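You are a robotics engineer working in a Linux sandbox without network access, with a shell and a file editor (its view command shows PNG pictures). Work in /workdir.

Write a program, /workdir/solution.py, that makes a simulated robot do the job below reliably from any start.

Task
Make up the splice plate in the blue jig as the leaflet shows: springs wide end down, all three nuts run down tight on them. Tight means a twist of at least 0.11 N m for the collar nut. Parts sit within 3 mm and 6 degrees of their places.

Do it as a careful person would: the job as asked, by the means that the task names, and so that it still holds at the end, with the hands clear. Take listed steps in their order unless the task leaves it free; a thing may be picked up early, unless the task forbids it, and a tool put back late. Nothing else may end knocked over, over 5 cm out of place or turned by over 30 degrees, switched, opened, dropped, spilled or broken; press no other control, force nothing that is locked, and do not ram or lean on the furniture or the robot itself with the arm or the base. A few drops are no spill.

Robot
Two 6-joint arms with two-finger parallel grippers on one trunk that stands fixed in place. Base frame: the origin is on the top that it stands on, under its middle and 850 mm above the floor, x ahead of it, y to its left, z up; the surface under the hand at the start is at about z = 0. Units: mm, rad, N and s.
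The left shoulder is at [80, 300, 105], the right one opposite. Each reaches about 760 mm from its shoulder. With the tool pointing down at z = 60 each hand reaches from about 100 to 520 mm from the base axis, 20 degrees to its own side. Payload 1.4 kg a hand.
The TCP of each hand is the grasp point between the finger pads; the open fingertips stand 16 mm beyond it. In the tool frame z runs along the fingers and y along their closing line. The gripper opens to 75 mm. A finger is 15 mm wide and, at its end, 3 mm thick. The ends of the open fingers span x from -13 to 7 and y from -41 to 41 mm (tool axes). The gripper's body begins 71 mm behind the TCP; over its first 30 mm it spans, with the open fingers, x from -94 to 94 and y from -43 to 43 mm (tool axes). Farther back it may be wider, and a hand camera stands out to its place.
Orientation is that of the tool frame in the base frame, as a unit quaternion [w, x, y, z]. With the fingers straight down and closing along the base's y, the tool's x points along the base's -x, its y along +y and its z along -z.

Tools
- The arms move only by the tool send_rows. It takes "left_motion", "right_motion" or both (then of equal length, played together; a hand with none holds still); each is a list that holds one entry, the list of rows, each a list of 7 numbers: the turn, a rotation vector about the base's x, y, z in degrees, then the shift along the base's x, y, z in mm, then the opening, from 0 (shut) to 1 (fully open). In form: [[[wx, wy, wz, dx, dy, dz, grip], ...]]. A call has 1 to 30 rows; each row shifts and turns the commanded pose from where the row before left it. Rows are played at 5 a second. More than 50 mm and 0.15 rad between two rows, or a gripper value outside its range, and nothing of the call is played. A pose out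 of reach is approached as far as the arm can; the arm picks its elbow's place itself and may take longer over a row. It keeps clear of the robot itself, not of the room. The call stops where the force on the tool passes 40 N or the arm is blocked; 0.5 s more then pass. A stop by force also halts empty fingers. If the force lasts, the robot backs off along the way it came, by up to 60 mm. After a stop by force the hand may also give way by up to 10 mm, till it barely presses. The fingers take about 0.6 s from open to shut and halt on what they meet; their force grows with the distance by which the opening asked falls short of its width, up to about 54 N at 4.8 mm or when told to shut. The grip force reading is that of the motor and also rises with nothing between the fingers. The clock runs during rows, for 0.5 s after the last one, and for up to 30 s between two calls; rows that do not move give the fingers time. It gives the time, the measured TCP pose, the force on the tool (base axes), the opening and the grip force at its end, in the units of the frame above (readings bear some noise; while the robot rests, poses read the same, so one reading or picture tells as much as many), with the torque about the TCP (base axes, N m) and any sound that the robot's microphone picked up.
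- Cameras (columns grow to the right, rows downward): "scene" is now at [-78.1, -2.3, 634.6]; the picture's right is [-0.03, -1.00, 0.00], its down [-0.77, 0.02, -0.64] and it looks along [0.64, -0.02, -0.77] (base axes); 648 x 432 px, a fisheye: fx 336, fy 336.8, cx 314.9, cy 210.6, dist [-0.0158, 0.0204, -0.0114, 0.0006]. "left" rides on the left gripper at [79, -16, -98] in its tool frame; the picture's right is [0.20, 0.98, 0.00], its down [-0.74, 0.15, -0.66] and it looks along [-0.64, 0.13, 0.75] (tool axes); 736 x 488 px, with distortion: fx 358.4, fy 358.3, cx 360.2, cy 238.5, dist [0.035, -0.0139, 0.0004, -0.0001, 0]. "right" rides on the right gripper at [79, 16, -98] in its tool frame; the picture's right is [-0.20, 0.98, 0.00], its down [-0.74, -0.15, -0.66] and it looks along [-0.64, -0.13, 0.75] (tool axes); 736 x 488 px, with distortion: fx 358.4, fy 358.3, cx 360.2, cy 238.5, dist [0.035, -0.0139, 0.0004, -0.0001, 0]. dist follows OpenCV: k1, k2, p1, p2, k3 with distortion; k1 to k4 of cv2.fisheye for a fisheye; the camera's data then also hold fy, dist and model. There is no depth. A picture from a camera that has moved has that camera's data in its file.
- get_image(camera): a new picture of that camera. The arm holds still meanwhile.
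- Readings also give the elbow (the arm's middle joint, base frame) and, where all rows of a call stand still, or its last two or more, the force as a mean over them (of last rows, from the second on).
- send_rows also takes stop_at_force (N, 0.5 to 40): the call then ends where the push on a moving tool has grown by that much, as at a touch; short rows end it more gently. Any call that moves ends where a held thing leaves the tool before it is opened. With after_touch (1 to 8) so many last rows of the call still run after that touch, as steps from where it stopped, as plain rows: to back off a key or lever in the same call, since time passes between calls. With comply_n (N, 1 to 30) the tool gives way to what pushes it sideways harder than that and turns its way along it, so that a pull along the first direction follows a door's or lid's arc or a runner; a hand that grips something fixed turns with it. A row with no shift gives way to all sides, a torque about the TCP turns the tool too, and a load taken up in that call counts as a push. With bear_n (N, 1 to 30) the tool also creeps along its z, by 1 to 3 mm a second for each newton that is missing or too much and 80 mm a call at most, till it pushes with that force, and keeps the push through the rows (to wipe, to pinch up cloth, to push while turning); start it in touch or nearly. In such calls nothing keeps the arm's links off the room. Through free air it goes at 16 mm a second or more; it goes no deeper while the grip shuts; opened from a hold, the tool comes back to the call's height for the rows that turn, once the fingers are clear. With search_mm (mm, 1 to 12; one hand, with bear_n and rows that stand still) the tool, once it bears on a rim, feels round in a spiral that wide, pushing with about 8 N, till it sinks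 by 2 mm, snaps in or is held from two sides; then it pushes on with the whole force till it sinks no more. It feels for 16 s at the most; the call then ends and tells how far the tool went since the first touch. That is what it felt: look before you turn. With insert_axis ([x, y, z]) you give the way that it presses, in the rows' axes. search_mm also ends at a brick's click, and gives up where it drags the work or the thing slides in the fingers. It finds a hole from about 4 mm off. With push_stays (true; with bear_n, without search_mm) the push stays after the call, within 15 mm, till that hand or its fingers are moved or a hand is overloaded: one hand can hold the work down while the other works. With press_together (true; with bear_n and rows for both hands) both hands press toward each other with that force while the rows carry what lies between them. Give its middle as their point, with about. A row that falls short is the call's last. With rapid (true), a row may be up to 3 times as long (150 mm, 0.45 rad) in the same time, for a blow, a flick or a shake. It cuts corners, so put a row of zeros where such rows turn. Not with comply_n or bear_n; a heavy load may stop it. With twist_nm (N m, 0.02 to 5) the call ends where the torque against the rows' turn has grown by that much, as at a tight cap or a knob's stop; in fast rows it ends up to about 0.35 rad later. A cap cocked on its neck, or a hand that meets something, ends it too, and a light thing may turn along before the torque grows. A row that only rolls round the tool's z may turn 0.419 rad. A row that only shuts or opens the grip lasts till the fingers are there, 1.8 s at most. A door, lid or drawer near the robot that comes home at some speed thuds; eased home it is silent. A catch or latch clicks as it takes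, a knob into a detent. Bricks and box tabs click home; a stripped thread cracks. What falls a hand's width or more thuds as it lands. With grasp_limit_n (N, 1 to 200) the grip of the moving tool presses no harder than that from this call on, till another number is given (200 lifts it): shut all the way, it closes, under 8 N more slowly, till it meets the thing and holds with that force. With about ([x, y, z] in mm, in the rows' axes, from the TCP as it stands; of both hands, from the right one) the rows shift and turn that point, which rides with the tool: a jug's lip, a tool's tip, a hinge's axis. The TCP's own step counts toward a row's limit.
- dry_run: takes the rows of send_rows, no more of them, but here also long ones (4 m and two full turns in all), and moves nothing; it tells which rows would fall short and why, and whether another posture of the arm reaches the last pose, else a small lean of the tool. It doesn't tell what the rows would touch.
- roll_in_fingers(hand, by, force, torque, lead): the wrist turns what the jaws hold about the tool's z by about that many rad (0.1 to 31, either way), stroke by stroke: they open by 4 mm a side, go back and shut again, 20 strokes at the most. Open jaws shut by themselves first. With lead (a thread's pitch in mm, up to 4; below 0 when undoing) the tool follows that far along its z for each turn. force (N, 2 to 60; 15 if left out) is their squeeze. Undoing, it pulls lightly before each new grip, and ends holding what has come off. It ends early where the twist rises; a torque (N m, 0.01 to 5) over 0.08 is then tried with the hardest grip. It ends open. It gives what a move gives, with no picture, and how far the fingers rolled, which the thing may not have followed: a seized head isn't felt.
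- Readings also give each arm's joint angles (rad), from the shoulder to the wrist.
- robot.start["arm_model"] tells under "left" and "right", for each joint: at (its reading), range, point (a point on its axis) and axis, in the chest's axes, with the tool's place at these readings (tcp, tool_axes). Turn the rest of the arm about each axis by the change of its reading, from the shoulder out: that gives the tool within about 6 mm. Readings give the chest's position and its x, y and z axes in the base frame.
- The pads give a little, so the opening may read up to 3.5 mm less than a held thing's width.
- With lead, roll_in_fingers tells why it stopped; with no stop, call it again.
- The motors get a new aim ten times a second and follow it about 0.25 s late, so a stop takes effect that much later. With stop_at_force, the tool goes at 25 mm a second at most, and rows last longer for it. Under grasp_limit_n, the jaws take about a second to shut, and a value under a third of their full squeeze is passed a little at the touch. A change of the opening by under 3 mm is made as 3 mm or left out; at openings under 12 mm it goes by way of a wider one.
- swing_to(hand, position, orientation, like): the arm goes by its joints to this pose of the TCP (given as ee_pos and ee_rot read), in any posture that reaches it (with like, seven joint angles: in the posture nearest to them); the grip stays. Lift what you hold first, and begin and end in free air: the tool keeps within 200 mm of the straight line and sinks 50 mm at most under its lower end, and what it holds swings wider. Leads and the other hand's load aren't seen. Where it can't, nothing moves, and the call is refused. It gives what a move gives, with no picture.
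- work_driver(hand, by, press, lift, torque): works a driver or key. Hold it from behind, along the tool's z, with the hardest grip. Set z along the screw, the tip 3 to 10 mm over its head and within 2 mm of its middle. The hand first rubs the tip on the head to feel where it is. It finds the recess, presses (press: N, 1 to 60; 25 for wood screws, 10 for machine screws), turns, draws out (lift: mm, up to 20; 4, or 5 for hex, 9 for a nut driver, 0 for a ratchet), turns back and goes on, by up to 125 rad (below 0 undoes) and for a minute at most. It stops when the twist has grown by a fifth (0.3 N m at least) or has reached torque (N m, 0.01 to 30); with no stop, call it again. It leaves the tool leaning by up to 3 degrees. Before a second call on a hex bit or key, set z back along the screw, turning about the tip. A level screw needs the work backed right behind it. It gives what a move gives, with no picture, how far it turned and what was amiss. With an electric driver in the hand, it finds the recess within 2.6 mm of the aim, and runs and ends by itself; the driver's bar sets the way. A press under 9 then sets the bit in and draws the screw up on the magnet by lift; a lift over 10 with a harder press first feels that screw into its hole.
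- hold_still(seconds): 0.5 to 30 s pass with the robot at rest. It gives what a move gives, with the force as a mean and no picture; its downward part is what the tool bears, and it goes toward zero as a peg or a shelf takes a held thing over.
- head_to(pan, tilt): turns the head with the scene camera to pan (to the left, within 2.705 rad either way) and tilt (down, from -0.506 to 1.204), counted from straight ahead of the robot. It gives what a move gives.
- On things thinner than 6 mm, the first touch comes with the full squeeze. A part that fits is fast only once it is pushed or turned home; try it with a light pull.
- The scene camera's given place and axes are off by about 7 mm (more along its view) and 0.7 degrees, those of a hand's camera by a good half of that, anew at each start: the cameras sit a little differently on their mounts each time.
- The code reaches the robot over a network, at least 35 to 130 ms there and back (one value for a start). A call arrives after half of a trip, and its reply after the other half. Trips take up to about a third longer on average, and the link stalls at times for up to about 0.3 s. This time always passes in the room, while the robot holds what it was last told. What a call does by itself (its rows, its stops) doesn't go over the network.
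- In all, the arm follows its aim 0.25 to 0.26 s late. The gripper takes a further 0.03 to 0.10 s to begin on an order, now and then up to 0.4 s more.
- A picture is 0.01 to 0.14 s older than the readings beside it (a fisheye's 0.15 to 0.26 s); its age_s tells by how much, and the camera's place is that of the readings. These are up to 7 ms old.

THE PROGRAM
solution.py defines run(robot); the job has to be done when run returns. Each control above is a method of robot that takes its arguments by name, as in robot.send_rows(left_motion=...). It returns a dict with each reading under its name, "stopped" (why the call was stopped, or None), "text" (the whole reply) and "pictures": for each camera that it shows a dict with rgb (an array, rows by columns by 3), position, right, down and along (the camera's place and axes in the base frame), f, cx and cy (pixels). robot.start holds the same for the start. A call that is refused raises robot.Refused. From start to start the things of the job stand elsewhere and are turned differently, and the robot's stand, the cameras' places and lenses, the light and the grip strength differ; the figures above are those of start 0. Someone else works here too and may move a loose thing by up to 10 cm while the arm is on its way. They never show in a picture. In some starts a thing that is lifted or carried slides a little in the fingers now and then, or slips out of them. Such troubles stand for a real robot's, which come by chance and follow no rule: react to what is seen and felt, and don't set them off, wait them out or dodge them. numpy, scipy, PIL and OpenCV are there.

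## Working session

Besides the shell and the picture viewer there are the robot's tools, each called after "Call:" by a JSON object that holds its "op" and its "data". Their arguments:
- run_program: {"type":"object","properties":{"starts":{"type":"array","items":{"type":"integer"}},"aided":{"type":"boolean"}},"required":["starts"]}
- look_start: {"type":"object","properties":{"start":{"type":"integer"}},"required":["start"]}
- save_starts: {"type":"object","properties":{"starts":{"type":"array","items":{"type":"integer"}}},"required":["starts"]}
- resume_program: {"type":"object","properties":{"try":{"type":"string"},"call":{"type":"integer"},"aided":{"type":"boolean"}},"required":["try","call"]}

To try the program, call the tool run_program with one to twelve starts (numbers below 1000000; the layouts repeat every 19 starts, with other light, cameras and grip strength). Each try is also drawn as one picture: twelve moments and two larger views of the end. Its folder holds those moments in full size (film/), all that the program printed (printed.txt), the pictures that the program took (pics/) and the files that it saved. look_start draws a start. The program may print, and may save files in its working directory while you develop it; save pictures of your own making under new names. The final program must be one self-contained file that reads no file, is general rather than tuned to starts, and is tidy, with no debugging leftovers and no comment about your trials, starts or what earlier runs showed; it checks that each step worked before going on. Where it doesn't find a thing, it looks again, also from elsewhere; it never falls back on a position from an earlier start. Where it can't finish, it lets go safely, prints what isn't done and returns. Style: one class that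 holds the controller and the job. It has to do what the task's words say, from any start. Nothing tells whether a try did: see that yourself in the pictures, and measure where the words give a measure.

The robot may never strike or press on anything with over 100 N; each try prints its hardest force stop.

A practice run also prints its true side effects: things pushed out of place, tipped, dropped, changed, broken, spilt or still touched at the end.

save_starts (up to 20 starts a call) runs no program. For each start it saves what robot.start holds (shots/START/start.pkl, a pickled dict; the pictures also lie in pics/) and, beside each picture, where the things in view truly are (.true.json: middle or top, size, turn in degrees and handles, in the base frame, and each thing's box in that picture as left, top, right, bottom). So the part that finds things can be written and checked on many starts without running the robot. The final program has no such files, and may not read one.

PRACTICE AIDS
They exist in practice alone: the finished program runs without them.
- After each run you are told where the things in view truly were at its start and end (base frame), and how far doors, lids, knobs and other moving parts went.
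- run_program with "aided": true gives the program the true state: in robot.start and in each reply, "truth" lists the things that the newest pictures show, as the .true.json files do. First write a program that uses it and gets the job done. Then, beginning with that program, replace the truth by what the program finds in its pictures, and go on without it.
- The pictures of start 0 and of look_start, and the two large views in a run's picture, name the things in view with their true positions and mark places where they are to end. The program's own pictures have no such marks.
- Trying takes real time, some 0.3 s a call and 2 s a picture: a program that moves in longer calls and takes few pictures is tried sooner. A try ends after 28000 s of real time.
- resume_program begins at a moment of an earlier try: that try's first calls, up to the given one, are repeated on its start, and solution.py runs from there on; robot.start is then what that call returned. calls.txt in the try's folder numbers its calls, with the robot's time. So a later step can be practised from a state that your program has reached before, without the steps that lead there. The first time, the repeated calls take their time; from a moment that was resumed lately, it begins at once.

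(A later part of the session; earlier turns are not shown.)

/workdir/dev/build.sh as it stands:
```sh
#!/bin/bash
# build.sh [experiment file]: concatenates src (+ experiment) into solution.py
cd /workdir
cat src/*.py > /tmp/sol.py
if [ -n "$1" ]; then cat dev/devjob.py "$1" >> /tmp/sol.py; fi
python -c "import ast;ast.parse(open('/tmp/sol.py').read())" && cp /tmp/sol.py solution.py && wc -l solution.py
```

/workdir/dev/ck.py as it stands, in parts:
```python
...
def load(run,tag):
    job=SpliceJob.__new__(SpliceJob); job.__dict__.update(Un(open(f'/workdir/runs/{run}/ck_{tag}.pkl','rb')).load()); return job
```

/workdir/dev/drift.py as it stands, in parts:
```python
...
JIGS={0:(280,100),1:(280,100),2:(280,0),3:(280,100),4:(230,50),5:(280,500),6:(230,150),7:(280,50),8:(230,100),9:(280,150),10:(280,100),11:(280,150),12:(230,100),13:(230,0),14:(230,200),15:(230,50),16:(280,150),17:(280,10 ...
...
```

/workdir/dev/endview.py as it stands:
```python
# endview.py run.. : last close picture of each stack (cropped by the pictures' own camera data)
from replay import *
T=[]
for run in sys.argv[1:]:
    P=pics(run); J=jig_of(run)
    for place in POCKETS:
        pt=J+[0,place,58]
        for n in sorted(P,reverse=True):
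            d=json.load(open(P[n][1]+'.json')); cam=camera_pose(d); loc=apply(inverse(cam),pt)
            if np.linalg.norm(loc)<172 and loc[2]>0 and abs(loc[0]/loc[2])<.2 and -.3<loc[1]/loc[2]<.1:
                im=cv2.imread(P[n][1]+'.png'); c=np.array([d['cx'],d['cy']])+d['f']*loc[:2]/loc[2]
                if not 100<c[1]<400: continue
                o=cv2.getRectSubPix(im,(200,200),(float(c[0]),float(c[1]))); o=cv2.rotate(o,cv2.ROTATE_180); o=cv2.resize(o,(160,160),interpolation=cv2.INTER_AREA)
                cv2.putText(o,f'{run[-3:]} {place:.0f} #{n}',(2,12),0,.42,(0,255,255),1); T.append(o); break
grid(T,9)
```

```bash
cd /workdir/dev; export OMP_NUM_THREADS=1 OPENBLAS_NUM_THREADS=1; cat > drift2.py <<'E'
import pickle,sys,numpy as np,glob,os
from drift import JIGS
Z={'dished washer':44,'cone spring':57}
rows=[]
for run in sys.argv[1:]:
    f=f'{run}/log.pkl'
    if not os.path.exists(f): continue
    J=np.array([*JIGS[int(run.split('start')[1])%19],0]); H={}; nutz={}; bolt={}
    for name,n,k,e,_ in pickle.load(open(f,'rb')):
        T=e.get('truth',[])
        for t in T:
            c=np.array(t['centre'])-J; p=int(round(c[1]/100))*100
            if abs(c[0])<8 and abs(c[1]-p)<9 and abs(p)<=100:
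                if 'nut' in t['name'] and c[2]<90: nutz[p]=c[2]
                if 'bolt' in t['name']: bolt[p]=(int(c[0]),int(c[1]-p))
        for t in T:
            if t['name'] in Z:
                c=np.array(t['centre'])-J; p=int(round(c[1]/100))*100
                if abs(c[2]-Z[t['name']])<=1 and abs(c[0])<8 and abs(c[1]-p)<9 and abs(p)<=100:
                    h=H.setdefault((t['name'].split()[1],p),[]); o=(int(c[0]),int(c[1]-p))
                    z=nutz.get(p,99)
                    if z==99: h[:]=[(z,o,bolt.get(p),'')]
                    elif not h or h[-1][1]!=o: h.append((z,o,bolt.get(p),'T' if 'twist_nm' in k else 'G' if 'grasp_limit_n' in k else 'p' if name=='get_image' else 'm'))
    for k,h in H.items():
        rows.append((k[0],h[0][1],h[-1][1]))
        if np.hypot(*h[-1][1])>2.1 or np.hypot(*np.subtract(h[-1][1],h[0][1]))>1.9: print(run[-3:],k,' '.join('z%d%s%s b%s'%(z,c,str(o).replace(' ',''),str(b).replace(' ','')) for z,o,b,c in h[:1]+h[1:][-6:]))
for kind in('washer','spring'):
    a=np.array([r[1] for r in rows if r[0]==kind]); b=np.array([r[2] for r in rows if r[0]==kind])
    print(kind,len(a),'before',a.mean(0).round(2),a.std(0).round(2),'after',b.mean(0).round(2),b.std(0).round(2),'drift',(b-a).mean(0).round(2),(b-a).std(0).round(2))
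E
timeout 500 python drift2.py ../runs/023* ../runs/024* ../runs/020*
```

```text
154 ('washer', 0) z99(2,0) b(0,0) z74T(2,0) b(0,0) z74m(3,0) b(0,0) z74m(2,0) b(0,0) z74m(3,0) b(0,0) z74G(2,0) b(0,0) z74T(3,0) b(0,0)
155 ('washer', -100) z99(2,0) b(0,0) z83T(2,1) b(0,0) z81T(3,1) b(0,0) z81m(2,1) b(0,0) z80T(3,1) b(0,0) z80m(2,1) b(0,0) z78T(3,1) b(0,0)
156 ('washer', -100) z99(-3,-1) b(-1,-1) z84m(-2,-1) b(0,-1)
162 ('washer', -100) z99(-1,-2) b(0,0)
164 ('washer', 100) z99(-1,-1) b(0,0) z80T(-1,-2) b(-1,-1) z74T(-1,-1) b(0,0) z74T(-1,-2) b(0,0)
169 ('washer', 100) z99(-3,-1) b(0,0) z84m(-2,-1) b(0,0)
169 ('washer', 0) z99(-2,-1) b(0,0) z85m(-3,-1) b(0,0) z84m(-2,-1) b(0,0)
169 ('washer', -100) z99(1,-2) b(0,-1)
176 ('washer', 100) z99(1,0) b(0,0) z77T(2,0) b(0,0) z74m(1,0) b(0,0) z74G(2,0) b(0,0) z74G(2,-1) b(0,0)
176 ('washer', -100) z99(-2,-1) b(0,0)
176 ('spring', -100) z99(-2,-1) b(0,0) z77T(-1,-1) b(0,-1) z77m(-2,-1) b(0,0) z76T(-1,-1) b(0,-1) z75T(-2,-1) b(0,0) z74T(-1,-1) b(0,0) z74m(-2,-1) b(0,0)
163 ('washer', 0) z99(-2,-3) b(0,0) z84m(-1,-3) b(0,0) z79G(-2,-3) b(0,0) z78T(-1,-3) b(0,0)
165 ('washer', -100) z99(-1,-2) b(-1,-1)
165 ('spring', -100) z99(-1,0) b(-1,-1) z84m(-1,-1) b(0,-1) z79G(-2,-1) b(0,0) z78T(-1,-1) b(0,-1) z74m(-2,-1) b(0,0) z74T(-1,-1) b(0,0) z74m(-2,-1) b(0,0)
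173 ('washer', 100) z99(-1,-2) b(0,0) z85m(-1,-1) b(0,0) z80T(-1,-2) b(0,0)
173 ('washer', 0) z99(-2,-2) b(0,0) z83m(-1,-2) b(0,0)
175 ('washer', 100) z99(-2,1) b(0,0) z83T(0,-1) b(0,0) z80G(-1,-1) b(-1,0) z74T(0,-1) b(0,0) z74m(-1,-1) b(0,0) z74T(0,-1) b(0,-1) z74m(-1,-1) b(0,-1)
175 ('spring', 100) z99(-1,0) b(0,0) z75m(0,-2) b(0,0) z74G(-1,-2) b(-1,0) z74T(1,-2) b(0,0) z74m(0,-2) b(0,0) z74T(1,-2) b(0,-1) z74m(0,-2) b(0,-1)
179 ('washer', 100) z99(-2,1) b(-1,0) z83m(-1,1) b(0,0) z83G(-2,1) b(0,0)
179 ('washer', 0) z99(-1,2) b(0,0)
195 ('washer', 100) z99(0,1) b(0,0) z81G(1,1) b(0,0) z77T(1,2) b(0,0) z75T(1,1) b(0,0) z74T(2,2) b(0,0) z74G(2,1) b(0,0) z74T(2,2) b(0,0)
195 ('spring', 100) z99(1,1) b(0,0) z74T(3,1) b(0,0) z74m(2,1) b(0,0) z74T(3,1) b(0,0) z74m(2,1) b(0,0) z74T(3,1) b(0,0) z74m(2,1) b(0,0)
133 ('washer', -100) z99(0,0) b(0,0) z84m(2,0) b(0,0) z84m(1,0) b(0,0) z83T(2,0) b(0,0)
133 ('spring', -100) z99(-1,0) b(0,0) z84m(1,0) b(0,0) z84m(0,0) b(0,0) z83T(1,0) b(0,0)
138 ('washer', 0) z99(1,-1) b(0,0) z74G(1,-2) b(0,0)
146 ('washer', 0) z99(0,1) b(0,0) z85m(1,2) b(0,0) z75G(1,1) b(0,0) z74T(1,2) b(0,0) z74T(1,1) b(0,0) z74T(1,2) b(0,0)
147 ('spring', 0) z99(-2,0) b(0,0) z83m(-2,0) b(0,0) z78T(-2,-1) b(0,0) z78G(-2,0) b(0,0) z77T(-2,-1) b(0,0) z74T(-1,-1) b(0,0) z74m(-2,-1) b(0,0)
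148 ('washer', 0) z99(-1,-2) b(0,0) z76T(-1,-3) b(0,0) z76m(-1,-2) b(0,0)
148 ('spring', 0) z99(-2,-1) b(0,0)
149 ('washer', 100) z99(-2,-1) b(0,0) z74T(-1,-1) b(0,0) z74m(-2,-1) b(0,0) z74T(-1,-1) b(0,-1) z74m(-2,-1) b(0,-1) z74T(-1,-1) b(0,-1) z74m(-2,-1) b(0,-1)
149 ('washer', 0) z99(1,-1) b(0,0) z74G(2,-2) b(0,0) z74T(1,-2) b(0,0) z75T(2,-2) b(0,0) z74m(1,-2) b(0,0) z74T(2,-2) b(0,0) z74m(1,-2) b(0,0)
150 ('spring', -100) z99(0,0) b(0,0) z84m(0,2) b(-1,0)
153 ('washer', 100) z99(-2,1) b(0,0) z74T(-2,0) b(0,0) z74m(-3,0) b(0,0) z74G(-2,0) b(0,0) z74m(-3,0) b(0,0) z74T(-2,0) b(0,0) z74m(-3,0) b(0,0)
washer 108 before [-0.38 -0.23] [1.02 1.04] after [-0.11 -0.38] [1.09 1.02] drift [ 0.27 -0.15] [0.59 0.51]
spring 108 before [-0.24 -0.05] [0.93 0.76] after [ 0.01 -0.26] [0.96 0.79] drift [ 0.25 -0.21] [0.58 0.62]
```

```bash
cd /workdir; python dev/names.py; dev/build.sh; cp solution.py dev/solution_027.py; cp -r src dev/src_027; awk 'length>120' solution.py | wc -l; grep -n "^class \|^def run\|open(" solution.py
```

```text
undefined set()
unused {'__init__', '_eye', '_', '_view'}
self.? set()
attrs never read {None}
long []
2211 solution.py
0
1009:class SpliceJob:
2210:def run(robot):
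```

Call:
{"op": "run_program", "data": {"starts": [273,280,281,282,283,284,285,286,287,288,289,290], "aided": false}}

```text
start 273: the program ran to its end; ended at 1612 s after 1053 calls; force stops 0; side effects: none; picture: runs/027_start273/film.png
truly, at the start (base frame, mm): splice plate middle [280.0, 343.0, 27.0], turned -90.0 degrees; bare bolt middle [435.0, 292.0, 38.0], turned -88.0 degrees; dished washer middle [280.0, -205.0, 23.0], turned -90.0 degrees; cone spring middle [337.0, -143.0, 23.0], turned 93.0 degrees; bare bolt middle [195.0, 385.0, 38.0], turned -173.0 degrees; dished washer middle [280.0, -270.0, 23.0], turned -90.0 degrees; cone spring middle [345.0, -255.0, 23.0], turned 76.0 degrees; bare bolt middle [200.0, 312.0, 38.0], turned -67.0 degrees; dished washer middle [280.0, -335.0, 23.0], turned -90.0 degrees; cone spring middle [372.0, -373.0, 23.0], turned -47.0 degrees; collar nut middle [209.0, -32.0, 19.0], turned -27.0 degrees; collar nut middle [395.0, -274.0, 19.0], turned 38.0 degrees; collar nut middle [432.0, -372.0, 19.0], turned -34.0 degrees; bolt jig middle [280.0, 50.0, 24.0], turned -90.0 degrees; green kit board middle [375.0, 50.0, 12.0], turned -90.0 degrees; leaflet middle [473.0, 50.0, 145.0], turned -90.0 degrees
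truly, at the end (base frame, mm): splice plate middle [280.0, 50.0, 40.0], turned 90.0 degrees; bare bolt middle [280.0, -50.0, 52.0], turned 88.0 degrees; dished washer middle [281.0, 150.0, 44.0], turned -46.0 degrees; cone spring middle [281.0, 148.0, 57.0], turned 167.0 degrees; dished washer middle [280.0, 51.0, 44.0], turned -120.0 degrees; cone spring middle [280.0, 50.0, 57.0], turned 48.0 degrees; dished washer middle [279.0, -49.0, 44.0], turned -15.0 degrees; cone spring middle [278.0, -49.0, 57.0], turned 16.0 degrees; collar nut middle [280.0, 150.0, 74.0], turned -25.0 degrees; collar nut middle [280.0, 50.0, 74.0], turned 158.0 degrees; collar nut middle [280.0, -50.0, 74.0], turned 22.0 degrees; flange nut middle [314.0, 591.0, 40.0], turned to 0.0 degrees (shut 0.0, open 3703.0); ring spanner middle [246.0, -603.0, 4.0], turned -78.0 degrees; hammer bolt middle [314.0, 591.0, 26.0], turned -33.0 degrees; sprung washer middle [314.0, 591.0, 14.0], slid to -0.0 (shut 0.0, open 18.0); marker pen middle [330.0, -590.0, 9.0], turned -65.0 degrees
truly, parts that move: sprung washer slides from 0 (shut) to 18 (open) mm: -0 at the start, -0 to 8 on the way, -0 at the end; flange nut turns from 0 (shut) to 3703 (open) degrees: 0 at the start, 0 to 0 on the way, 0 at the end; flange nut turns from 0 (shut) to 2051 (open) degrees: 0 at the start, 0 to 0 on the way, 0 at the end; flange nut turns from 0 (shut) to 3703 (open) degrees: 0 at the start, 0 to 0 on the way, 0 at the end; flange nut turns from 0 (shut) to 3703 (open) degrees: -0 at the start, -0 to -0 on the way, -0 at the end
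The splice plate is made up and its three nuts are tight.

start 280: the program ran to its end; ended at 1539 s after 1039 calls; force stops 0; side effects: none; picture: runs/027_start280/film.png
truly, at the start (base frame, mm): splice plate middle [230.0, 493.0, 27.0], turned -90.0 degrees; bare bolt middle [449.0, 489.0, 38.0], turned -40.0 degrees; dished washer middle [230.0, -55.0, 23.0], turned -90.0 degrees; cone spring middle [300.0, -55.0, 23.0], turned -90.0 degrees; bare bolt middle [146.0, 482.0, 38.0], turned 18.0 degrees; dished washer middle [230.0, -120.0, 23.0], turned -90.0 degrees; cone spring middle [300.0, -120.0, 23.0], turned -90.0 degrees; bare bolt middle [158.0, 318.0, 38.0], turned -27.0 degrees; dished washer middle [230.0, -185.0, 23.0], turned -90.0 degrees; cone spring middle [300.0, -185.0, 23.0], turned -90.0 degrees; collar nut middle [200.0, 26.0, 19.0], turned 115.0 degrees; collar nut middle [370.0, -120.0, 19.0], turned -90.0 degrees; collar nut middle [449.0, -224.0, 19.0], turned -19.0 degrees; leaflet middle [423.0, 200.0, 145.0], turned -90.0 degrees; green kit board middle [325.0, 200.0, 12.0], turned -90.0 degrees; bolt jig middle [230.0, 200.0, 24.0], turned -90.0 degrees
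truly, at the end (base frame, mm): splice plate middle [229.0, 200.0, 40.0], turned 90.0 degrees; dished washer middle [228.0, 301.0, 44.0], turned -67.0 degrees; bare bolt middle [230.0, 199.0, 52.0], turned -92.0 degrees; dished washer middle [229.0, 200.0, 44.0], turned -149.0 degrees; cone spring middle [231.0, 199.0, 57.0], turned -174.0 degrees; bare bolt middle [230.0, 99.0, 52.0], turned 88.0 degrees; dished washer middle [229.0, 101.0, 44.0], turned -119.0 degrees; cone spring middle [230.0, 99.0, 57.0], turned -159.0 degrees; collar nut middle [230.0, 299.0, 74.0], turned 151.0 degrees; collar nut middle [230.0, 199.0, 74.0], turned -22.0 degrees; collar nut middle [230.0, 99.0, 74.0], turned -25.0 degrees; ring spanner middle [196.0, -453.0, 4.0], turned -78.0 degrees; marker pen middle [280.0, -440.0, 9.0], turned -65.0 degrees; bolt jig middle [230.0, 200.0, 24.0], turned -90.0 degrees; short bracket middle [420.0, -480.0, 6.0], turned -20.0 degrees; rail offcut middle [288.0, -665.0, 50.0], turned -180.0 degrees
truly, parts that move: flange nut turns from 0 (shut) to 1438 (open) degrees: 0 at the start, 0 to 0 on the way, 0 at the end; sprung washer slides from 0 (shut) to 18 (open) mm: -0 at the start, -0 to 8 on the way, -0 at the end; flange nut turns from 0 (shut) to 3703 (open) degrees: 0 at the start, 0 to 0 on the way, 0 at the end; flange nut turns from 0 (shut) to 2051 (open) degrees: 0 at the start, 0 to 0 on the way, 0 at the end
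The splice plate is made up and its three nuts are tight.

start 281: the program ran to its end; ended at 1744 s after 1136 calls; force stops 0; side effects: none; picture: runs/027_start281/film.png
truly, at the start (base frame, mm): splice plate middle [230.0, 343.0, 27.0], turned -90.0 degrees; bare bolt middle [166.0, 218.0, 38.0], turned 67.0 degrees; dished washer middle [230.0, -205.0, 23.0], turned -90.0 degrees; cone spring middle [300.0, -205.0, 23.0], turned -90.0 degrees; dished washer middle [230.0, -270.0, 23.0], turned -90.0 degrees; cone spring middle [291.0, -297.0, 23.0], turned -117.0 degrees; bare bolt middle [441.0, 324.0, 38.0], turned -5.0 degrees; dished washer middle [230.0, -335.0, 23.0], turned -90.0 degrees; cone spring middle [439.0, -334.0, 23.0], turned 84.0 degrees; collar nut middle [179.0, -116.0, 19.0], turned 59.0 degrees; collar nut middle [391.0, -319.0, 19.0], turned -122.0 degrees; slotted rail middle [600.0, -141.0, 50.0], turned -90.0 degrees; leaflet middle [423.0, 50.0, 145.0], turned -90.0 degrees; green kit board middle [325.0, 50.0, 12.0], turned -90.0 degrees; bolt jig middle [230.0, 50.0, 24.0], turned -90.0 degrees; slotted rail middle [595.0, 442.0, 50.0], turned -89.0 degrees
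truly, at the end (base frame, mm): splice plate middle [230.0, 48.0, 40.0], turned 90.0 degrees; bare bolt middle [230.0, -50.0, 52.0], turned 88.0 degrees; dished washer middle [228.0, 150.0, 44.0], turned -163.0 degrees; cone spring middle [230.0, 150.0, 57.0], turned -76.0 degrees; dished washer middle [228.0, 49.0, 44.0], turned -90.0 degrees; cone spring middle [228.0, 50.0, 57.0], turned -26.0 degrees; dished washer middle [231.0, -50.0, 44.0], turned -45.0 degrees; cone spring middle [230.0, -50.0, 57.0], turned -4.0 degrees; collar nut middle [230.0, 150.0, 74.0], turned 98.0 degrees; collar nut middle [230.0, -50.0, 74.0], turned -24.0 degrees; collar nut middle [230.0, 50.0, 74.0], turned 157.0 degrees; ring spanner middle [196.0, -603.0, 4.0], turned -78.0 degrees; marker pen middle [280.0, -590.0, 9.0], turned -65.0 degrees; hammer bolt middle [193.0, 668.0, 23.0], turned 92.0 degrees; sprung washer middle [186.0, 668.0, 15.0], slid to -0.0 (shut 0.0, open 18.0); short bracket middle [420.0, -630.0, 6.0], turned -20.0 degrees
truly, parts that move: flange nut turns from 0 (shut) to 3703 (open) degrees: -0 at the start, -0 to -0 on the way, -0 at the end; flange nut turns from 0 (shut) to 3703 (open) degrees: -0 at the start, -0 to -0 on the way, -0 at the end; sprung washer slides from 0 (shut) to 18 (open) mm: -0 at the start, -0 to 8 on the way, -0 at the end; flange nut turns from 0 (shut) to 3703 (open) degrees: 0 at the start, 0 to 0 on the way, 0 at the end; flange nut turns from 0 (shut) to 3703 (open) degrees: 0 at the start, 0 to 0 on the way, 0 at the end; flange nut turns from 0 (shut) to 3703 (open) degrees: 0 at the start, 0 to 0 on the way, 0 at the end; flange nut turns from 0 (shut) to 2051 (open) degrees: 0 at the start, 0 to 0 on the way,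 0 at the end; flange nut turns from 0 (shut) to 3703 (open) degrees: -0 at the start, -0 to -0 on the way, -0 at the end
The splice plate is made up and its three nuts are tight.

start 282: the program ran to its end; ended at 1660 s after 1066 calls; force stops 0; side effects: none; picture: runs/027_start282/film.png
truly, at the start (base frame, mm): splice plate middle [280.0, 443.0, 27.0], turned -90.0 degrees; bare bolt middle [445.0, 401.0, 38.0], turned -2.0 degrees; dished washer middle [280.0, -105.0, 23.0], turned -90.0 degrees; cone spring middle [373.0, -99.0, 23.0], turned 87.0 degrees; bare bolt middle [222.0, 448.0, 38.0], turned -94.0 degrees; dished washer middle [280.0, -170.0, 23.0], turned -90.0 degrees; cone spring middle [350.0, -170.0, 23.0], turned -90.0 degrees; bare bolt middle [450.0, 499.0, 38.0], turned -50.0 degrees; dished washer middle [280.0, -235.0, 23.0], turned -90.0 degrees; cone spring middle [380.0, -289.0, 17.0], turned 177.0 degrees; collar nut middle [347.0, 114.0, 19.0], turned 155.0 degrees; collar nut middle [340.0, -222.0, 19.0], turned -20.0 degrees; collar nut middle [493.0, -284.0, 13.0], turned -150.0 degrees; bolt jig middle [280.0, 150.0, 24.0], turned -90.0 degrees; green kit board middle [375.0, 150.0, 12.0], turned -90.0 degrees; leaflet middle [473.0, 150.0, 145.0], turned -90.0 degrees
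truly, at the end (base frame, mm): splice plate middle [280.0, 149.0, 40.0], turned 90.0 degrees; bare bolt middle [280.0, 49.0, 52.0], turned -92.0 degrees; dished washer middle [279.0, 248.0, 44.0], turned -134.0 degrees; cone spring middle [280.0, 250.0, 57.0], turned -170.0 degrees; bare bolt middle [280.0, 149.0, 52.0], turned -92.0 degrees; dished washer middle [279.0, 148.0, 44.0], turned -44.0 degrees; cone spring middle [280.0, 148.0, 57.0], turned -59.0 degrees; bare bolt middle [280.0, 249.0, 52.0], turned -92.0 degrees; dished washer middle [279.0, 50.0, 44.0], turned 29.0 degrees; cone spring middle [279.0, 50.0, 57.0], turned -66.0 degrees; collar nut middle [280.0, 249.0, 74.0], turned -143.0 degrees; collar nut middle [280.0, 149.0, 74.0], turned 97.0 degrees; collar nut middle [280.0, 49.0, 74.0], turned -86.0 degrees; ring spanner middle [246.0, -503.0, 4.0], turned -78.0 degrees; marker pen middle [330.0, -490.0, 9.0], turned -65.0 degrees; bolt jig middle [280.0, 150.0, 24.0], turned -90.0 degrees
truly, parts that move: flange nut turns from 0 (shut) to 3703 (open) degrees: 0 at the start, 0 to 0 on the way, 0 at the end; flange nut turns from 0 (shut) to 2051 (open) degrees: 0 at the start, 0 to 0 on the way, 0 at the end; flange nut turns from 0 (shut) to 3703 (open) degrees: -0 at the start, -0 to -0 on the way, -0 at the end; flange nut turns from 0 (shut) to 3703 (open) degrees: -0 at the start, -0 to -0 on the way, -0 at the end
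The splice plate is made up and its three nuts are tight.

start 283: the program ran to its end; ended at 1931 s after 1229 calls; force stops 0; side effects: none; picture: runs/027_start283/film.png
truly, at the start (base frame, mm): splice plate middle [280.0, 393.0, 27.0], turned -90.0 degrees; bare bolt middle [181.0, 334.0, 38.0], turned 102.0 degrees; dished washer middle [280.0, -155.0, 23.0], turned -90.0 degrees; cone spring middle [214.0, -96.0, 23.0], turned 134.0 degrees; dished washer middle [280.0, -220.0, 23.0], turned -90.0 degrees; cone spring middle [349.0, -238.0, 23.0], turned -86.0 degrees; bare bolt middle [453.0, 512.0, 38.0], turned 128.0 degrees; dished washer middle [280.0, -285.0, 23.0], turned -90.0 degrees; cone spring middle [350.0, -285.0, 23.0], turned -90.0 degrees; collar nut middle [342.0, -93.0, 19.0], turned -166.0 degrees; collar nut middle [452.0, -218.0, 19.0], turned 23.0 degrees; collar nut middle [394.0, -314.0, 19.0], turned -101.0 degrees; bolt jig middle [280.0, 100.0, 24.0], turned -90.0 degrees; green kit board middle [375.0, 100.0, 12.0], turned -90.0 degrees; leaflet middle [473.0, 100.0, 145.0], turned -90.0 degrees; marker pen middle [330.0, -540.0, 9.0], turned -65.0 degrees
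truly, at the end (base frame, mm): splice plate middle [281.0, 102.0, 40.0], turned 90.0 degrees; bare bolt middle [280.0, 0.0, 52.0], turned 88.0 degrees; dished washer middle [279.0, 201.0, 44.0], turned 60.0 degrees; dished washer middle [281.0, 101.0, 44.0], turned -135.0 degrees; cone spring middle [279.0, 102.0, 57.0], turned -47.0 degrees; dished washer middle [280.0, 0.0, 44.0], turned -30.0 degrees; cone spring middle [279.0, 2.0, 57.0], turned -33.0 degrees; collar nut middle [280.0, 200.0, 74.0], turned -24.0 degrees; collar nut middle [280.0, 100.0, 74.0], turned -146.0 degrees; collar nut middle [280.0, 0.0, 74.0], turned -23.0 degrees; ring spanner middle [246.0, -553.0, 4.0], turned -78.0 degrees; marker pen middle [330.0, -540.0, 9.0], turned -65.0 degrees; short bracket middle [470.0, -580.0, 6.0], turned -20.0 degrees; bolt jig middle [280.0, 100.0, 24.0], turned -90.0 degrees; green kit board middle [375.0, 100.0, 12.0], turned -90.0 degrees; rail offcut middle [338.0, -765.0, 50.0], turned -180.0 degrees
truly, parts that move: flange nut turns from 0 (shut) to 3703 (open) degrees: 0 at the start, 0 to 0 on the way, 0 at the end; sprung washer slides from 0 (shut) to 18 (open) mm: -0 at the start, -0 to -0 on the way, -0 at the end; flange nut turns from 0 (shut) to 3703 (open) degrees: -0 at the start, -0 to -0 on the way, -0 at the end; flange nut turns from 0 (shut) to 3703 (open) degrees: -0 at the start, -0 to -0 on the way, -0 at the end; flange nut turns from 0 (shut) to 3703 (open) degrees: 0 at the start, 0 to 0 on the way, 0 at the end; flange nut turns from 0 (shut) to 2051 (open) degrees: 0 at the start, 0 to 0 on the way, 0 at the end
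The splice plate is made up and its three nuts are tight.

start 284: the program ran to its end; ended at 1521 s after 1069 calls; force stops 0; side effects: none; picture: runs/027_start284/film.png
truly, at the start (base frame, mm): splice plate middle [280.0, 493.0, 27.0], turned -90.0 degrees; bare bolt middle [424.0, 435.0, 38.0], turned 177.0 degrees; dished washer middle [280.0, -55.0, 23.0], turned -90.0 degrees; cone spring middle [363.0, -52.0, 23.0], turned -149.0 degrees; dished washer middle [280.0, -120.0, 23.0], turned -90.0 degrees; cone spring middle [353.0, -111.0, 23.0], turned 28.0 degrees; bare bolt middle [346.0, 159.0, 38.0], turned 46.0 degrees; dished washer middle [280.0, -185.0, 23.0], turned -90.0 degrees; cone spring middle [354.0, -238.0, 17.0], turned 97.0 degrees; collar nut middle [314.0, 27.0, 19.0], turned 127.0 degrees; collar nut middle [407.0, -131.0, 19.0], turned -73.0 degrees; collar nut middle [499.0, -260.0, 7.0], turned 86.0 degrees; bolt jig middle [280.0, 200.0, 24.0], turned -90.0 degrees; green kit board middle [375.0, 200.0, 12.0], turned -90.0 degrees; leaflet middle [473.0, 200.0, 145.0], turned -90.0 degrees; marker pen middle [330.0, -440.0, 9.0], turned -65.0 degrees
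truly, at the end (base frame, mm): splice plate middle [280.0, 198.0, 40.0], turned 90.0 degrees; dished washer middle [281.0, 300.0, 44.0], turned 60.0 degrees; bare bolt middle [280.0, 199.0, 52.0], turned -91.0 degrees; dished washer middle [280.0, 200.0, 44.0], turned 45.0 degrees; cone spring middle [279.0, 199.0, 57.0], turned 168.0 degrees; bare bolt middle [280.0, 99.0, 52.0], turned 88.0 degrees; dished washer middle [280.0, 101.0, 44.0], turned 75.0 degrees; cone spring middle [279.0, 101.0, 57.0], turned 68.0 degrees; collar nut middle [280.0, 299.0, 74.0], turned -145.0 degrees; collar nut middle [280.0, 199.0, 74.0], turned 98.0 degrees; collar nut middle [280.0, 99.0, 74.0], turned 92.0 degrees; ring spanner middle [246.0, -453.0, 4.0], turned -78.0 degrees; marker pen middle [330.0, -440.0, 9.0], turned -65.0 degrees; bolt jig middle [280.0, 200.0, 24.0], turned -90.0 degrees; short bracket middle [470.0, -480.0, 6.0], turned -20.0 degrees; rail offcut middle [338.0, -665.0, 50.0], turned -180.0 degrees
truly, parts that move: flange nut turns from 0 (shut) to 1438 (open) degrees: 0 at the start, 0 to 0 on the way, 0 at the end; flange nut turns from 0 (shut) to 3703 (open) degrees: 0 at the start, 0 to 0 on the way, 0 at the end
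The splice plate is made up and its three nuts are tight.

start 285: the program ran to its end; ended at 1472 s after 1002 calls; force stops 0; side effects: none; picture: runs/027_start285/film.png
truly, at the start (base frame, mm): splice plate middle [280.0, 393.0, 27.0], turned -90.0 degrees; bare bolt middle [224.0, 330.0, 38.0], turned 135.0 degrees; dished washer middle [280.0, -155.0, 23.0], turned -90.0 degrees; cone spring middle [344.0, -168.0, 23.0], turned -151.0 degrees; dished washer middle [280.0, -220.0, 23.0], turned -90.0 degrees; cone spring middle [369.0, -224.0, 23.0], turned 128.0 degrees; bare bolt middle [210.0, 212.0, 38.0], turned 118.0 degrees; dished washer middle [280.0, -285.0, 23.0], turned -90.0 degrees; cone spring middle [350.0, -285.0, 23.0], turned -90.0 degrees; collar nut middle [315.0, -95.0, 19.0], turned 154.0 degrees; collar nut middle [420.0, -220.0, 19.0], turned -90.0 degrees; collar nut middle [232.0, -313.0, 19.0], turned 175.0 degrees; bolt jig middle [280.0, 100.0, 24.0], turned -90.0 degrees; green kit board middle [375.0, 100.0, 12.0], turned -90.0 degrees; leaflet middle [473.0, 100.0, 145.0], turned -90.0 degrees; short bracket middle [470.0, -580.0, 6.0], turned -20.0 degrees
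truly, at the end (base frame, mm): splice plate middle [280.0, 100.0, 40.0], turned 90.0 degrees; dished washer middle [281.0, 199.0, 44.0], turned 59.0 degrees; dished washer middle [279.0, 99.0, 44.0], turned -135.0 degrees; cone spring middle [279.0, 99.0, 57.0], turned 160.0 degrees; bare bolt middle [280.0, 0.0, 52.0], turned 88.0 degrees; dished washer middle [280.0, -1.0, 44.0], turned -15.0 degrees; cone spring middle [279.0, -1.0, 57.0], turned -131.0 degrees; collar nut middle [280.0, 200.0, 74.0], turned -148.0 degrees; collar nut middle [280.0, 99.0, 74.0], turned -83.0 degrees; collar nut middle [280.0, 0.0, 74.0], turned 35.0 degrees; ring spanner middle [246.0, -553.0, 4.0], turned -78.0 degrees; marker pen middle [330.0, -540.0, 9.0], turned -65.0 degrees; short bracket middle [470.0, -580.0, 6.0], turned -20.0 degrees; bolt jig middle [280.0, 100.0, 24.0], turned -90.0 degrees; flange nut middle [338.0, -765.0, 126.0], turned to 0.0 degrees (shut 0.0, open 1438.0); sprung washer middle [338.0, -765.0, 111.0], slid to 11.0 (shut 0.0, open 18.0)
truly, parts that move: sprung washer slides from 0 (shut) to 18 (open) mm: -0 at the start, -0 to 11 on the way, 11 at the end; flange nut turns from 0 (shut) to 3703 (open) degrees: 0 at the start, 0 to 0 on the way, 0 at the end; flange nut turns from 0 (shut) to 1438 (open) degrees: 0 at the start, 0 to 0 on the way, 0 at the end
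The splice plate is made up and its three nuts are tight.

start 286: the program ran to its end; ended at 2062 s after 1379 calls; force stops 0; side effects: none; picture: runs/027_start286/film.png
truly, at the start (base frame, mm): splice plate middle [280.0, 393.0, 27.0], turned -90.0 degrees; bare bolt middle [468.0, 552.0, 6.0], turned -67.0 degrees; dished washer middle [280.0, -155.0, 23.0], turned -90.0 degrees; cone spring middle [181.0, -119.0, 23.0], turned -15.0 degrees; bare bolt middle [457.0, 360.0, 38.0], turned 21.0 degrees; dished washer middle [280.0, -220.0, 23.0], turned -90.0 degrees; cone spring middle [471.0, -175.0, 23.0], turned -115.0 degrees; bare bolt middle [351.0, 60.0, 38.0], turned -85.0 degrees; dished washer middle [280.0, -285.0, 23.0], turned -90.0 degrees; cone spring middle [395.0, -339.0, 17.0], turned 67.0 degrees; collar nut middle [303.0, -100.0, 19.0], turned 51.0 degrees; collar nut middle [490.0, -252.0, 19.0], turned 103.0 degrees; collar nut middle [473.0, -341.0, 7.0], turned 61.0 degrees; bolt jig middle [280.0, 100.0, 24.0], turned -90.0 degrees; green kit board middle [375.0, 100.0, 12.0], turned -90.0 degrees; leaflet middle [473.0, 100.0, 145.0], turned -90.0 degrees
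truly, at the end (base frame, mm): splice plate middle [280.0, 98.0, 40.0], turned 90.0 degrees; dished washer middle [280.0, 198.0, 44.0], turned 58.0 degrees; cone spring middle [279.0, 200.0, 57.0], turned 59.0 degrees; dished washer middle [280.0, 99.0, 44.0], turned -133.0 degrees; cone spring middle [279.0, 99.0, 57.0], turned -143.0 degrees; bare bolt middle [280.0, 0.0, 52.0], turned -92.0 degrees; dished washer middle [279.0, 0.0, 44.0], turned -45.0 degrees; cone spring middle [279.0, 1.0, 57.0], turned 34.0 degrees; collar nut middle [280.0, 200.0, 74.0], turned -87.0 degrees; collar nut middle [280.0, 100.0, 74.0], turned 96.0 degrees; collar nut middle [280.0, 0.0, 74.0], turned 153.0 degrees; ring spanner middle [246.0, -553.0, 4.0], turned -78.0 degrees; marker pen middle [330.0, -540.0, 9.0], turned -65.0 degrees; short bracket middle [470.0, -580.0, 6.0], turned -20.0 degrees; bolt jig middle [280.0, 100.0, 24.0], turned -90.0 degrees; green kit board middle [375.0, 100.0, 12.0], turned -90.0 degrees
truly, parts that move: sprung washer slides from 0 (shut) to 18 (open) mm: -0 at the start, -0 to 8 on the way, -0 at the end; flange nut turns from 0 (shut) to 3703 (open) degrees: 0 at the start, 0 to 0 on the way, 0 at the end; flange nut turns from 0 (shut) to 3703 (open) degrees: -0 at the start, -0 to -0 on the way, -0 at the end; flange nut turns from 0 (shut) to 3703 (open) degrees: 0 at the start, 0 to 0 on the way, 0 at the end; flange nut turns from 0 (shut) to 3703 (open) degrees: -0 at the start, -0 to -0 on the way, -0 at the end; flange nut turns from 0 (shut) to 2051 (open) degrees: 0 at the start, 0 to 0 on the way, 0 at the end; flange nut turns from 0 (shut) to 2051 (open) degrees: 0 at the start, 0 to 0 on the way, 0 at the end
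The splice plate is made up and its three nuts are tight.

start 287: the program ran to its end; ended at 1614 s after 1047 calls; force stops 0; side effects: none; picture: runs/027_start287/film.png
truly, at the start (base frame, mm): splice plate middle [280.0, 293.0, 27.0], turned -90.0 degrees; bare bolt middle [469.0, 313.0, 38.0], turned 123.0 degrees; dished washer middle [280.0, -255.0, 23.0], turned -90.0 degrees; cone spring middle [190.0, -5.0, 23.0], turned -144.0 degrees; bare bolt middle [505.0, 266.0, 38.0], turned -145.0 degrees; dished washer middle [280.0, -320.0, 23.0], turned -90.0 degrees; cone spring middle [350.0, -320.0, 23.0], turned -90.0 degrees; bare bolt middle [222.0, 162.0, 38.0], turned 77.0 degrees; dished washer middle [280.0, -385.0, 23.0], turned -90.0 degrees; cone spring middle [388.0, -435.0, 18.0], turned 71.0 degrees; collar nut middle [212.0, -121.0, 19.0], turned 11.0 degrees; collar nut middle [420.0, -320.0, 19.0], turned -90.0 degrees; slotted rail middle [645.0, 392.0, 50.0], turned -89.0 degrees; slotted rail middle [650.0, -191.0, 50.0], turned -90.0 degrees; sprung washer middle [649.0, 152.0, 111.0], slid to 8.0 (shut 0.0, open 18.0); hammer bolt middle [649.0, 152.0, 115.0], turned -89.0 degrees
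truly, at the end (base frame, mm): splice plate middle [280.0, -1.0, 40.0], turned 90.0 degrees; dished washer middle [280.0, 101.0, 44.0], turned -150.0 degrees; cone spring middle [280.0, 101.0, 57.0], turned -105.0 degrees; bare bolt middle [280.0, -1.0, 52.0], turned -92.0 degrees; dished washer middle [280.0, 0.0, 44.0], turned 0.0 degrees; cone spring middle [281.0, 0.0, 57.0], turned -32.0 degrees; dished washer middle [280.0, -100.0, 44.0], turned -75.0 degrees; cone spring middle [279.0, -100.0, 57.0], turned 18.0 degrees; collar nut middle [280.0, 100.0, 74.0], turned -85.0 degrees; collar nut middle [280.0, -1.0, 74.0], turned 37.0 degrees; collar nut middle [280.0, -100.0, 74.0], turned 155.0 degrees; ring spanner middle [246.0, -653.0, 4.0], turned -78.0 degrees; marker pen middle [330.0, -640.0, 9.0], turned -65.0 degrees; short bracket middle [470.0, -680.0, 6.0], turned -20.0 degrees; bolt jig middle [280.0, 0.0, 24.0], turned -90.0 degrees
truly, parts that move: sprung washer slides from 0 (shut) to 18 (open) mm: 8 at the start, -0 to 8 on the way, -0 at the end; flange nut turns from 0 (shut) to 3703 (open) degrees: -0 at the start, -0 to -0 on the way, -0 at the end; flange nut turns from 0 (shut) to 3703 (open) degrees: -0 at the start, -0 to -0 on the way, -0 at the end; flange nut turns from 0 (shut) to 3703 (open) degrees: -0 at the start, -0 to -0 on the way, -0 at the end; flange nut turns from 0 (shut) to 3703 (open) degrees: 0 at the start, 0 to 0 on the way, 0 at the end; flange nut turns from 0 (shut) to 3703 (open) degrees: 0 at the start, 0 to 0 on the way, 0 at the end; flange nut turns from 0 (shut) to 2051 (open) degrees: 0 at the start, 0 to 0 on the way, 0 at the end
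The splice plate is made up and its three nuts are tight.

start 288: the program ran to its end; ended at 1371 s after 924 calls; force stops 0; side effects: none; picture: runs/027_start288/film.png
truly, at the start (base frame, mm): splice plate middle [280.0, 393.0, 27.0], turned -90.0 degrees; bare bolt middle [210.0, 448.0, 38.0], turned -105.0 degrees; dished washer middle [280.0, -155.0, 23.0], turned -90.0 degrees; cone spring middle [342.0, -147.0, 23.0], turned -95.0 degrees; bare bolt middle [461.0, 408.0, 38.0], turned 69.0 degrees; dished washer middle [280.0, -220.0, 23.0], turned -90.0 degrees; cone spring middle [350.0, -220.0, 23.0], turned -90.0 degrees; bare bolt middle [402.0, 543.0, 26.0], turned 59.0 degrees; dished washer middle [280.0, -285.0, 23.0], turned -90.0 degrees; cone spring middle [485.0, -238.0, 23.0], turned -94.0 degrees; collar nut middle [320.0, -65.0, 19.0], turned -23.0 degrees; collar nut middle [405.0, -233.0, 19.0], turned 146.0 degrees; collar nut middle [420.0, -285.0, 19.0], turned -90.0 degrees; bolt jig middle [280.0, 100.0, 24.0], turned -90.0 degrees; green kit board middle [375.0, 100.0, 12.0], turned -90.0 degrees; leaflet middle [473.0, 100.0, 145.0], turned -90.0 degrees
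truly, at the end (base frame, mm): splice plate middle [280.0, 99.0, 40.0], turned 90.0 degrees; bare bolt middle [280.0, 100.0, 52.0], turned -92.0 degrees; dished washer middle [279.0, 199.0, 44.0], turned -94.0 degrees; bare bolt middle [280.0, 0.0, 52.0], turned 88.0 degrees; dished washer middle [280.0, 100.0, 44.0], turned -135.0 degrees; cone spring middle [280.0, 99.0, 57.0], turned -47.0 degrees; dished washer middle [281.0, -1.0, 44.0], turned -34.0 degrees; cone spring middle [282.0, 0.0, 57.0], turned -83.0 degrees; collar nut middle [280.0, 200.0, 74.0], turned 48.0 degrees; collar nut middle [280.0, 100.0, 74.0], turned 159.0 degrees; collar nut middle [280.0, 0.0, 74.0], turned -144.0 degrees; ring spanner middle [246.0, -553.0, 4.0], turned -78.0 degrees; marker pen middle [330.0, -540.0, 9.0], turned -65.0 degrees; short bracket middle [470.0, -580.0, 6.0], turned -20.0 degrees; bolt jig middle [280.0, 100.0, 24.0], turned -90.0 degrees; flange nut middle [338.0, -765.0, 126.0], turned to 0.0 degrees (shut 0.0, open 1438.0)
truly, parts that move: sprung washer slides from 0 (shut) to 18 (open) mm: -0 at the start, -0 to -0 on the way, -0 at the end; flange nut turns from 0 (shut) to 3703 (open) degrees: 0 at the start, 0 to 0 on the way, 0 at the end; flange nut turns from 0 (shut) to 1438 (open) degrees: 0 at the start, 0 to 0 on the way, 0 at the end
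The splice plate is made up and its three nuts are tight.

start 289: the program ran to its end; ended at 1667 s after 980 calls; force stops 0; side effects: none; picture: runs/027_start289/film.png
truly, at the start (base frame, mm): splice plate middle [230.0, 343.0, 27.0], turned -90.0 degrees; bare bolt middle [334.0, 493.0, 26.0], turned -127.0 degrees; dished washer middle [230.0, -205.0, 23.0], turned -90.0 degrees; cone spring middle [300.0, -205.0, 23.0], turned -90.0 degrees; bare bolt middle [452.0, 320.0, 38.0], turned 66.0 degrees; dished washer middle [230.0, -270.0, 23.0], turned -90.0 degrees; cone spring middle [300.0, -270.0, 23.0], turned -90.0 degrees; dished washer middle [230.0, -335.0, 23.0], turned -90.0 degrees; cone spring middle [376.0, -362.0, 23.0], turned 31.0 degrees; collar nut middle [150.0, -85.0, 19.0], turned -73.0 degrees; collar nut middle [370.0, -270.0, 19.0], turned -90.0 degrees; collar nut middle [432.0, -346.0, 19.0], turned -151.0 degrees; slotted rail middle [600.0, -141.0, 50.0], turned -90.0 degrees; leaflet middle [423.0, 50.0, 145.0], turned -90.0 degrees; green kit board middle [325.0, 50.0, 12.0], turned -90.0 degrees; bolt jig middle [230.0, 50.0, 24.0], turned -90.0 degrees
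truly, at the end (base frame, mm): splice plate middle [230.0, 49.0, 40.0], turned 90.0 degrees; bare bolt middle [230.0, 150.0, 52.0], turned -91.0 degrees; dished washer middle [228.0, 151.0, 44.0], turned -136.0 degrees; cone spring middle [228.0, 150.0, 57.0], turned -19.0 degrees; dished washer middle [231.0, 50.0, 44.0], turned -14.0 degrees; cone spring middle [230.0, 50.0, 57.0], turned -33.0 degrees; bare bolt middle [230.0, 50.0, 52.0], turned -92.0 degrees; dished washer middle [230.0, -50.0, 44.0], turned -60.0 degrees; cone spring middle [230.0, -51.0, 57.0], turned 129.0 degrees; collar nut middle [230.0, 150.0, 74.0], turned -83.0 degrees; collar nut middle [230.0, 50.0, 74.0], turned -149.0 degrees; collar nut middle [230.0, -50.0, 74.0], turned 155.0 degrees; ring spanner middle [196.0, -603.0, 4.0], turned -78.0 degrees; marker pen middle [280.0, -590.0, 9.0], turned -65.0 degrees; hammer bolt middle [193.0, 668.0, 23.0], turned 92.0 degrees; sprung washer middle [186.0, 668.0, 15.0], slid to -0.0 (shut 0.0, open 18.0)
truly, parts that move: sprung washer slides from 0 (shut) to 18 (open) mm: -0 at the start, -0 to 8 on the way, -0 at the end; flange nut turns from 0 (shut) to 3703 (open) degrees: 0 at the start, 0 to 0 on the way, 0 at the end; flange nut turns from 0 (shut) to 3703 (open) degrees: 0 at the start, 0 to 0 on the way, 0 at the end; flange nut turns from 0 (shut) to 3703 (open) degrees: -0 at the start, -0 to -0 on the way, -0 at the end; flange nut turns from 0 (shut) to 3703 (open) degrees: -0 at the start, -0 to -0 on the way, -0 at the end; flange nut turns from 0 (shut) to 3703 (open) degrees: 0 at the start, 0 to 0 on the way, 0 at the end; flange nut turns from 0 (shut) to 2051 (open) degrees: 0 at the start, 0 to 0 on the way, 0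 at the end
The splice plate is made up and its three nuts are tight.

start 290: the program ran to its end; ended at 1478 s after 1071 calls; force stops 0; side effects: none; picture: runs/027_start290/film.png
truly, at the start (base frame, mm): splice plate middle [280.0, 793.0, 27.0], turned -90.0 degrees; bare bolt middle [441.0, 827.0, 38.0], turned -27.0 degrees; dished washer middle [280.0, 245.0, 23.0], turned -90.0 degrees; cone spring middle [344.0, 233.0, 23.0], turned -175.0 degrees; bare bolt middle [224.0, 701.0, 38.0], turned 150.0 degrees; dished washer middle [280.0, 180.0, 23.0], turned -90.0 degrees; cone spring middle [350.0, 180.0, 23.0], turned -90.0 degrees; bare bolt middle [223.0, 837.0, 38.0], turned -112.0 degrees; dished washer middle [280.0, 115.0, 23.0], turned -90.0 degrees; cone spring middle [360.0, 86.0, 23.0], turned -31.0 degrees; collar nut middle [235.0, 296.0, 19.0], turned -148.0 degrees; collar nut middle [420.0, 180.0, 19.0], turned -90.0 degrees; collar nut middle [216.0, 62.0, 7.0], turned 142.0 degrees; sprung washer middle [438.0, -365.0, 111.0], slid to 11.0 (shut 0.0, open 18.0); flange nut middle [338.0, -365.0, 126.0], turned to 0.0 degrees (shut 0.0, open 1438.0); sprung washer middle [338.0, -365.0, 111.0], slid to 11.0 (shut 0.0, open 18.0)
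truly, at the end (base frame, mm): splice plate middle [281.0, 500.0, 40.0], turned -90.0 degrees; bare bolt middle [280.0, 599.0, 52.0], turned 88.0 degrees; dished washer middle [280.0, 602.0, 44.0], turned 0.0 degrees; cone spring middle [280.0, 601.0, 57.0], turned -24.0 degrees; bare bolt middle [280.0, 399.0, 52.0], turned 89.0 degrees; dished washer middle [281.0, 500.0, 44.0], turned -45.0 degrees; cone spring middle [280.0, 499.0, 57.0], turned 4.0 degrees; bare bolt middle [280.0, 500.0, 52.0], turned 88.0 degrees; dished washer middle [280.0, 401.0, 44.0], turned -90.0 degrees; cone spring middle [280.0, 399.0, 57.0], turned 41.0 degrees; collar nut middle [280.0, 599.0, 74.0], turned -143.0 degrees; collar nut middle [280.0, 500.0, 74.0], turned -88.0 degrees; collar nut middle [280.0, 399.0, 74.0], turned -142.0 degrees; flange nut middle [338.0, -365.0, 126.0], turned to 0.0 degrees (shut 0.0, open 1438.0); sprung washer middle [338.0, -365.0, 111.0], slid to 11.0 (shut 0.0, open 18.0); hammer bolt middle [338.0, -365.0, 112.0], turned -90.0 degrees
truly, parts that move: sprung washer slides from 0 (shut) to 18 (open) mm: 11 at the start, 11 to 11 on the way, 11 at the end; flange nut turns from 0 (shut) to 1438 (open) degrees: 0 at the start, 0 to 0 on the way, 0 at the end; flange nut turns from 0 (shut) to 1438 (open) degrees: 0 at the start, 0 to 0 on the way, 0 at the end; flange nut turns from 0 (shut) to 1438 (open) degrees: 0 at the start, 0 to 0 on the way, 0 at the end
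The splice plate is made up and its three nuts are tight.
```

```bash
cd /workdir/dev; export OMP_NUM_THREADS=1 OPENBLAS_NUM_THREADS=1; python endview.py $(cd ../runs; ls -d 027*) 2>&1 | tail -5
```

```text
(no output)
```

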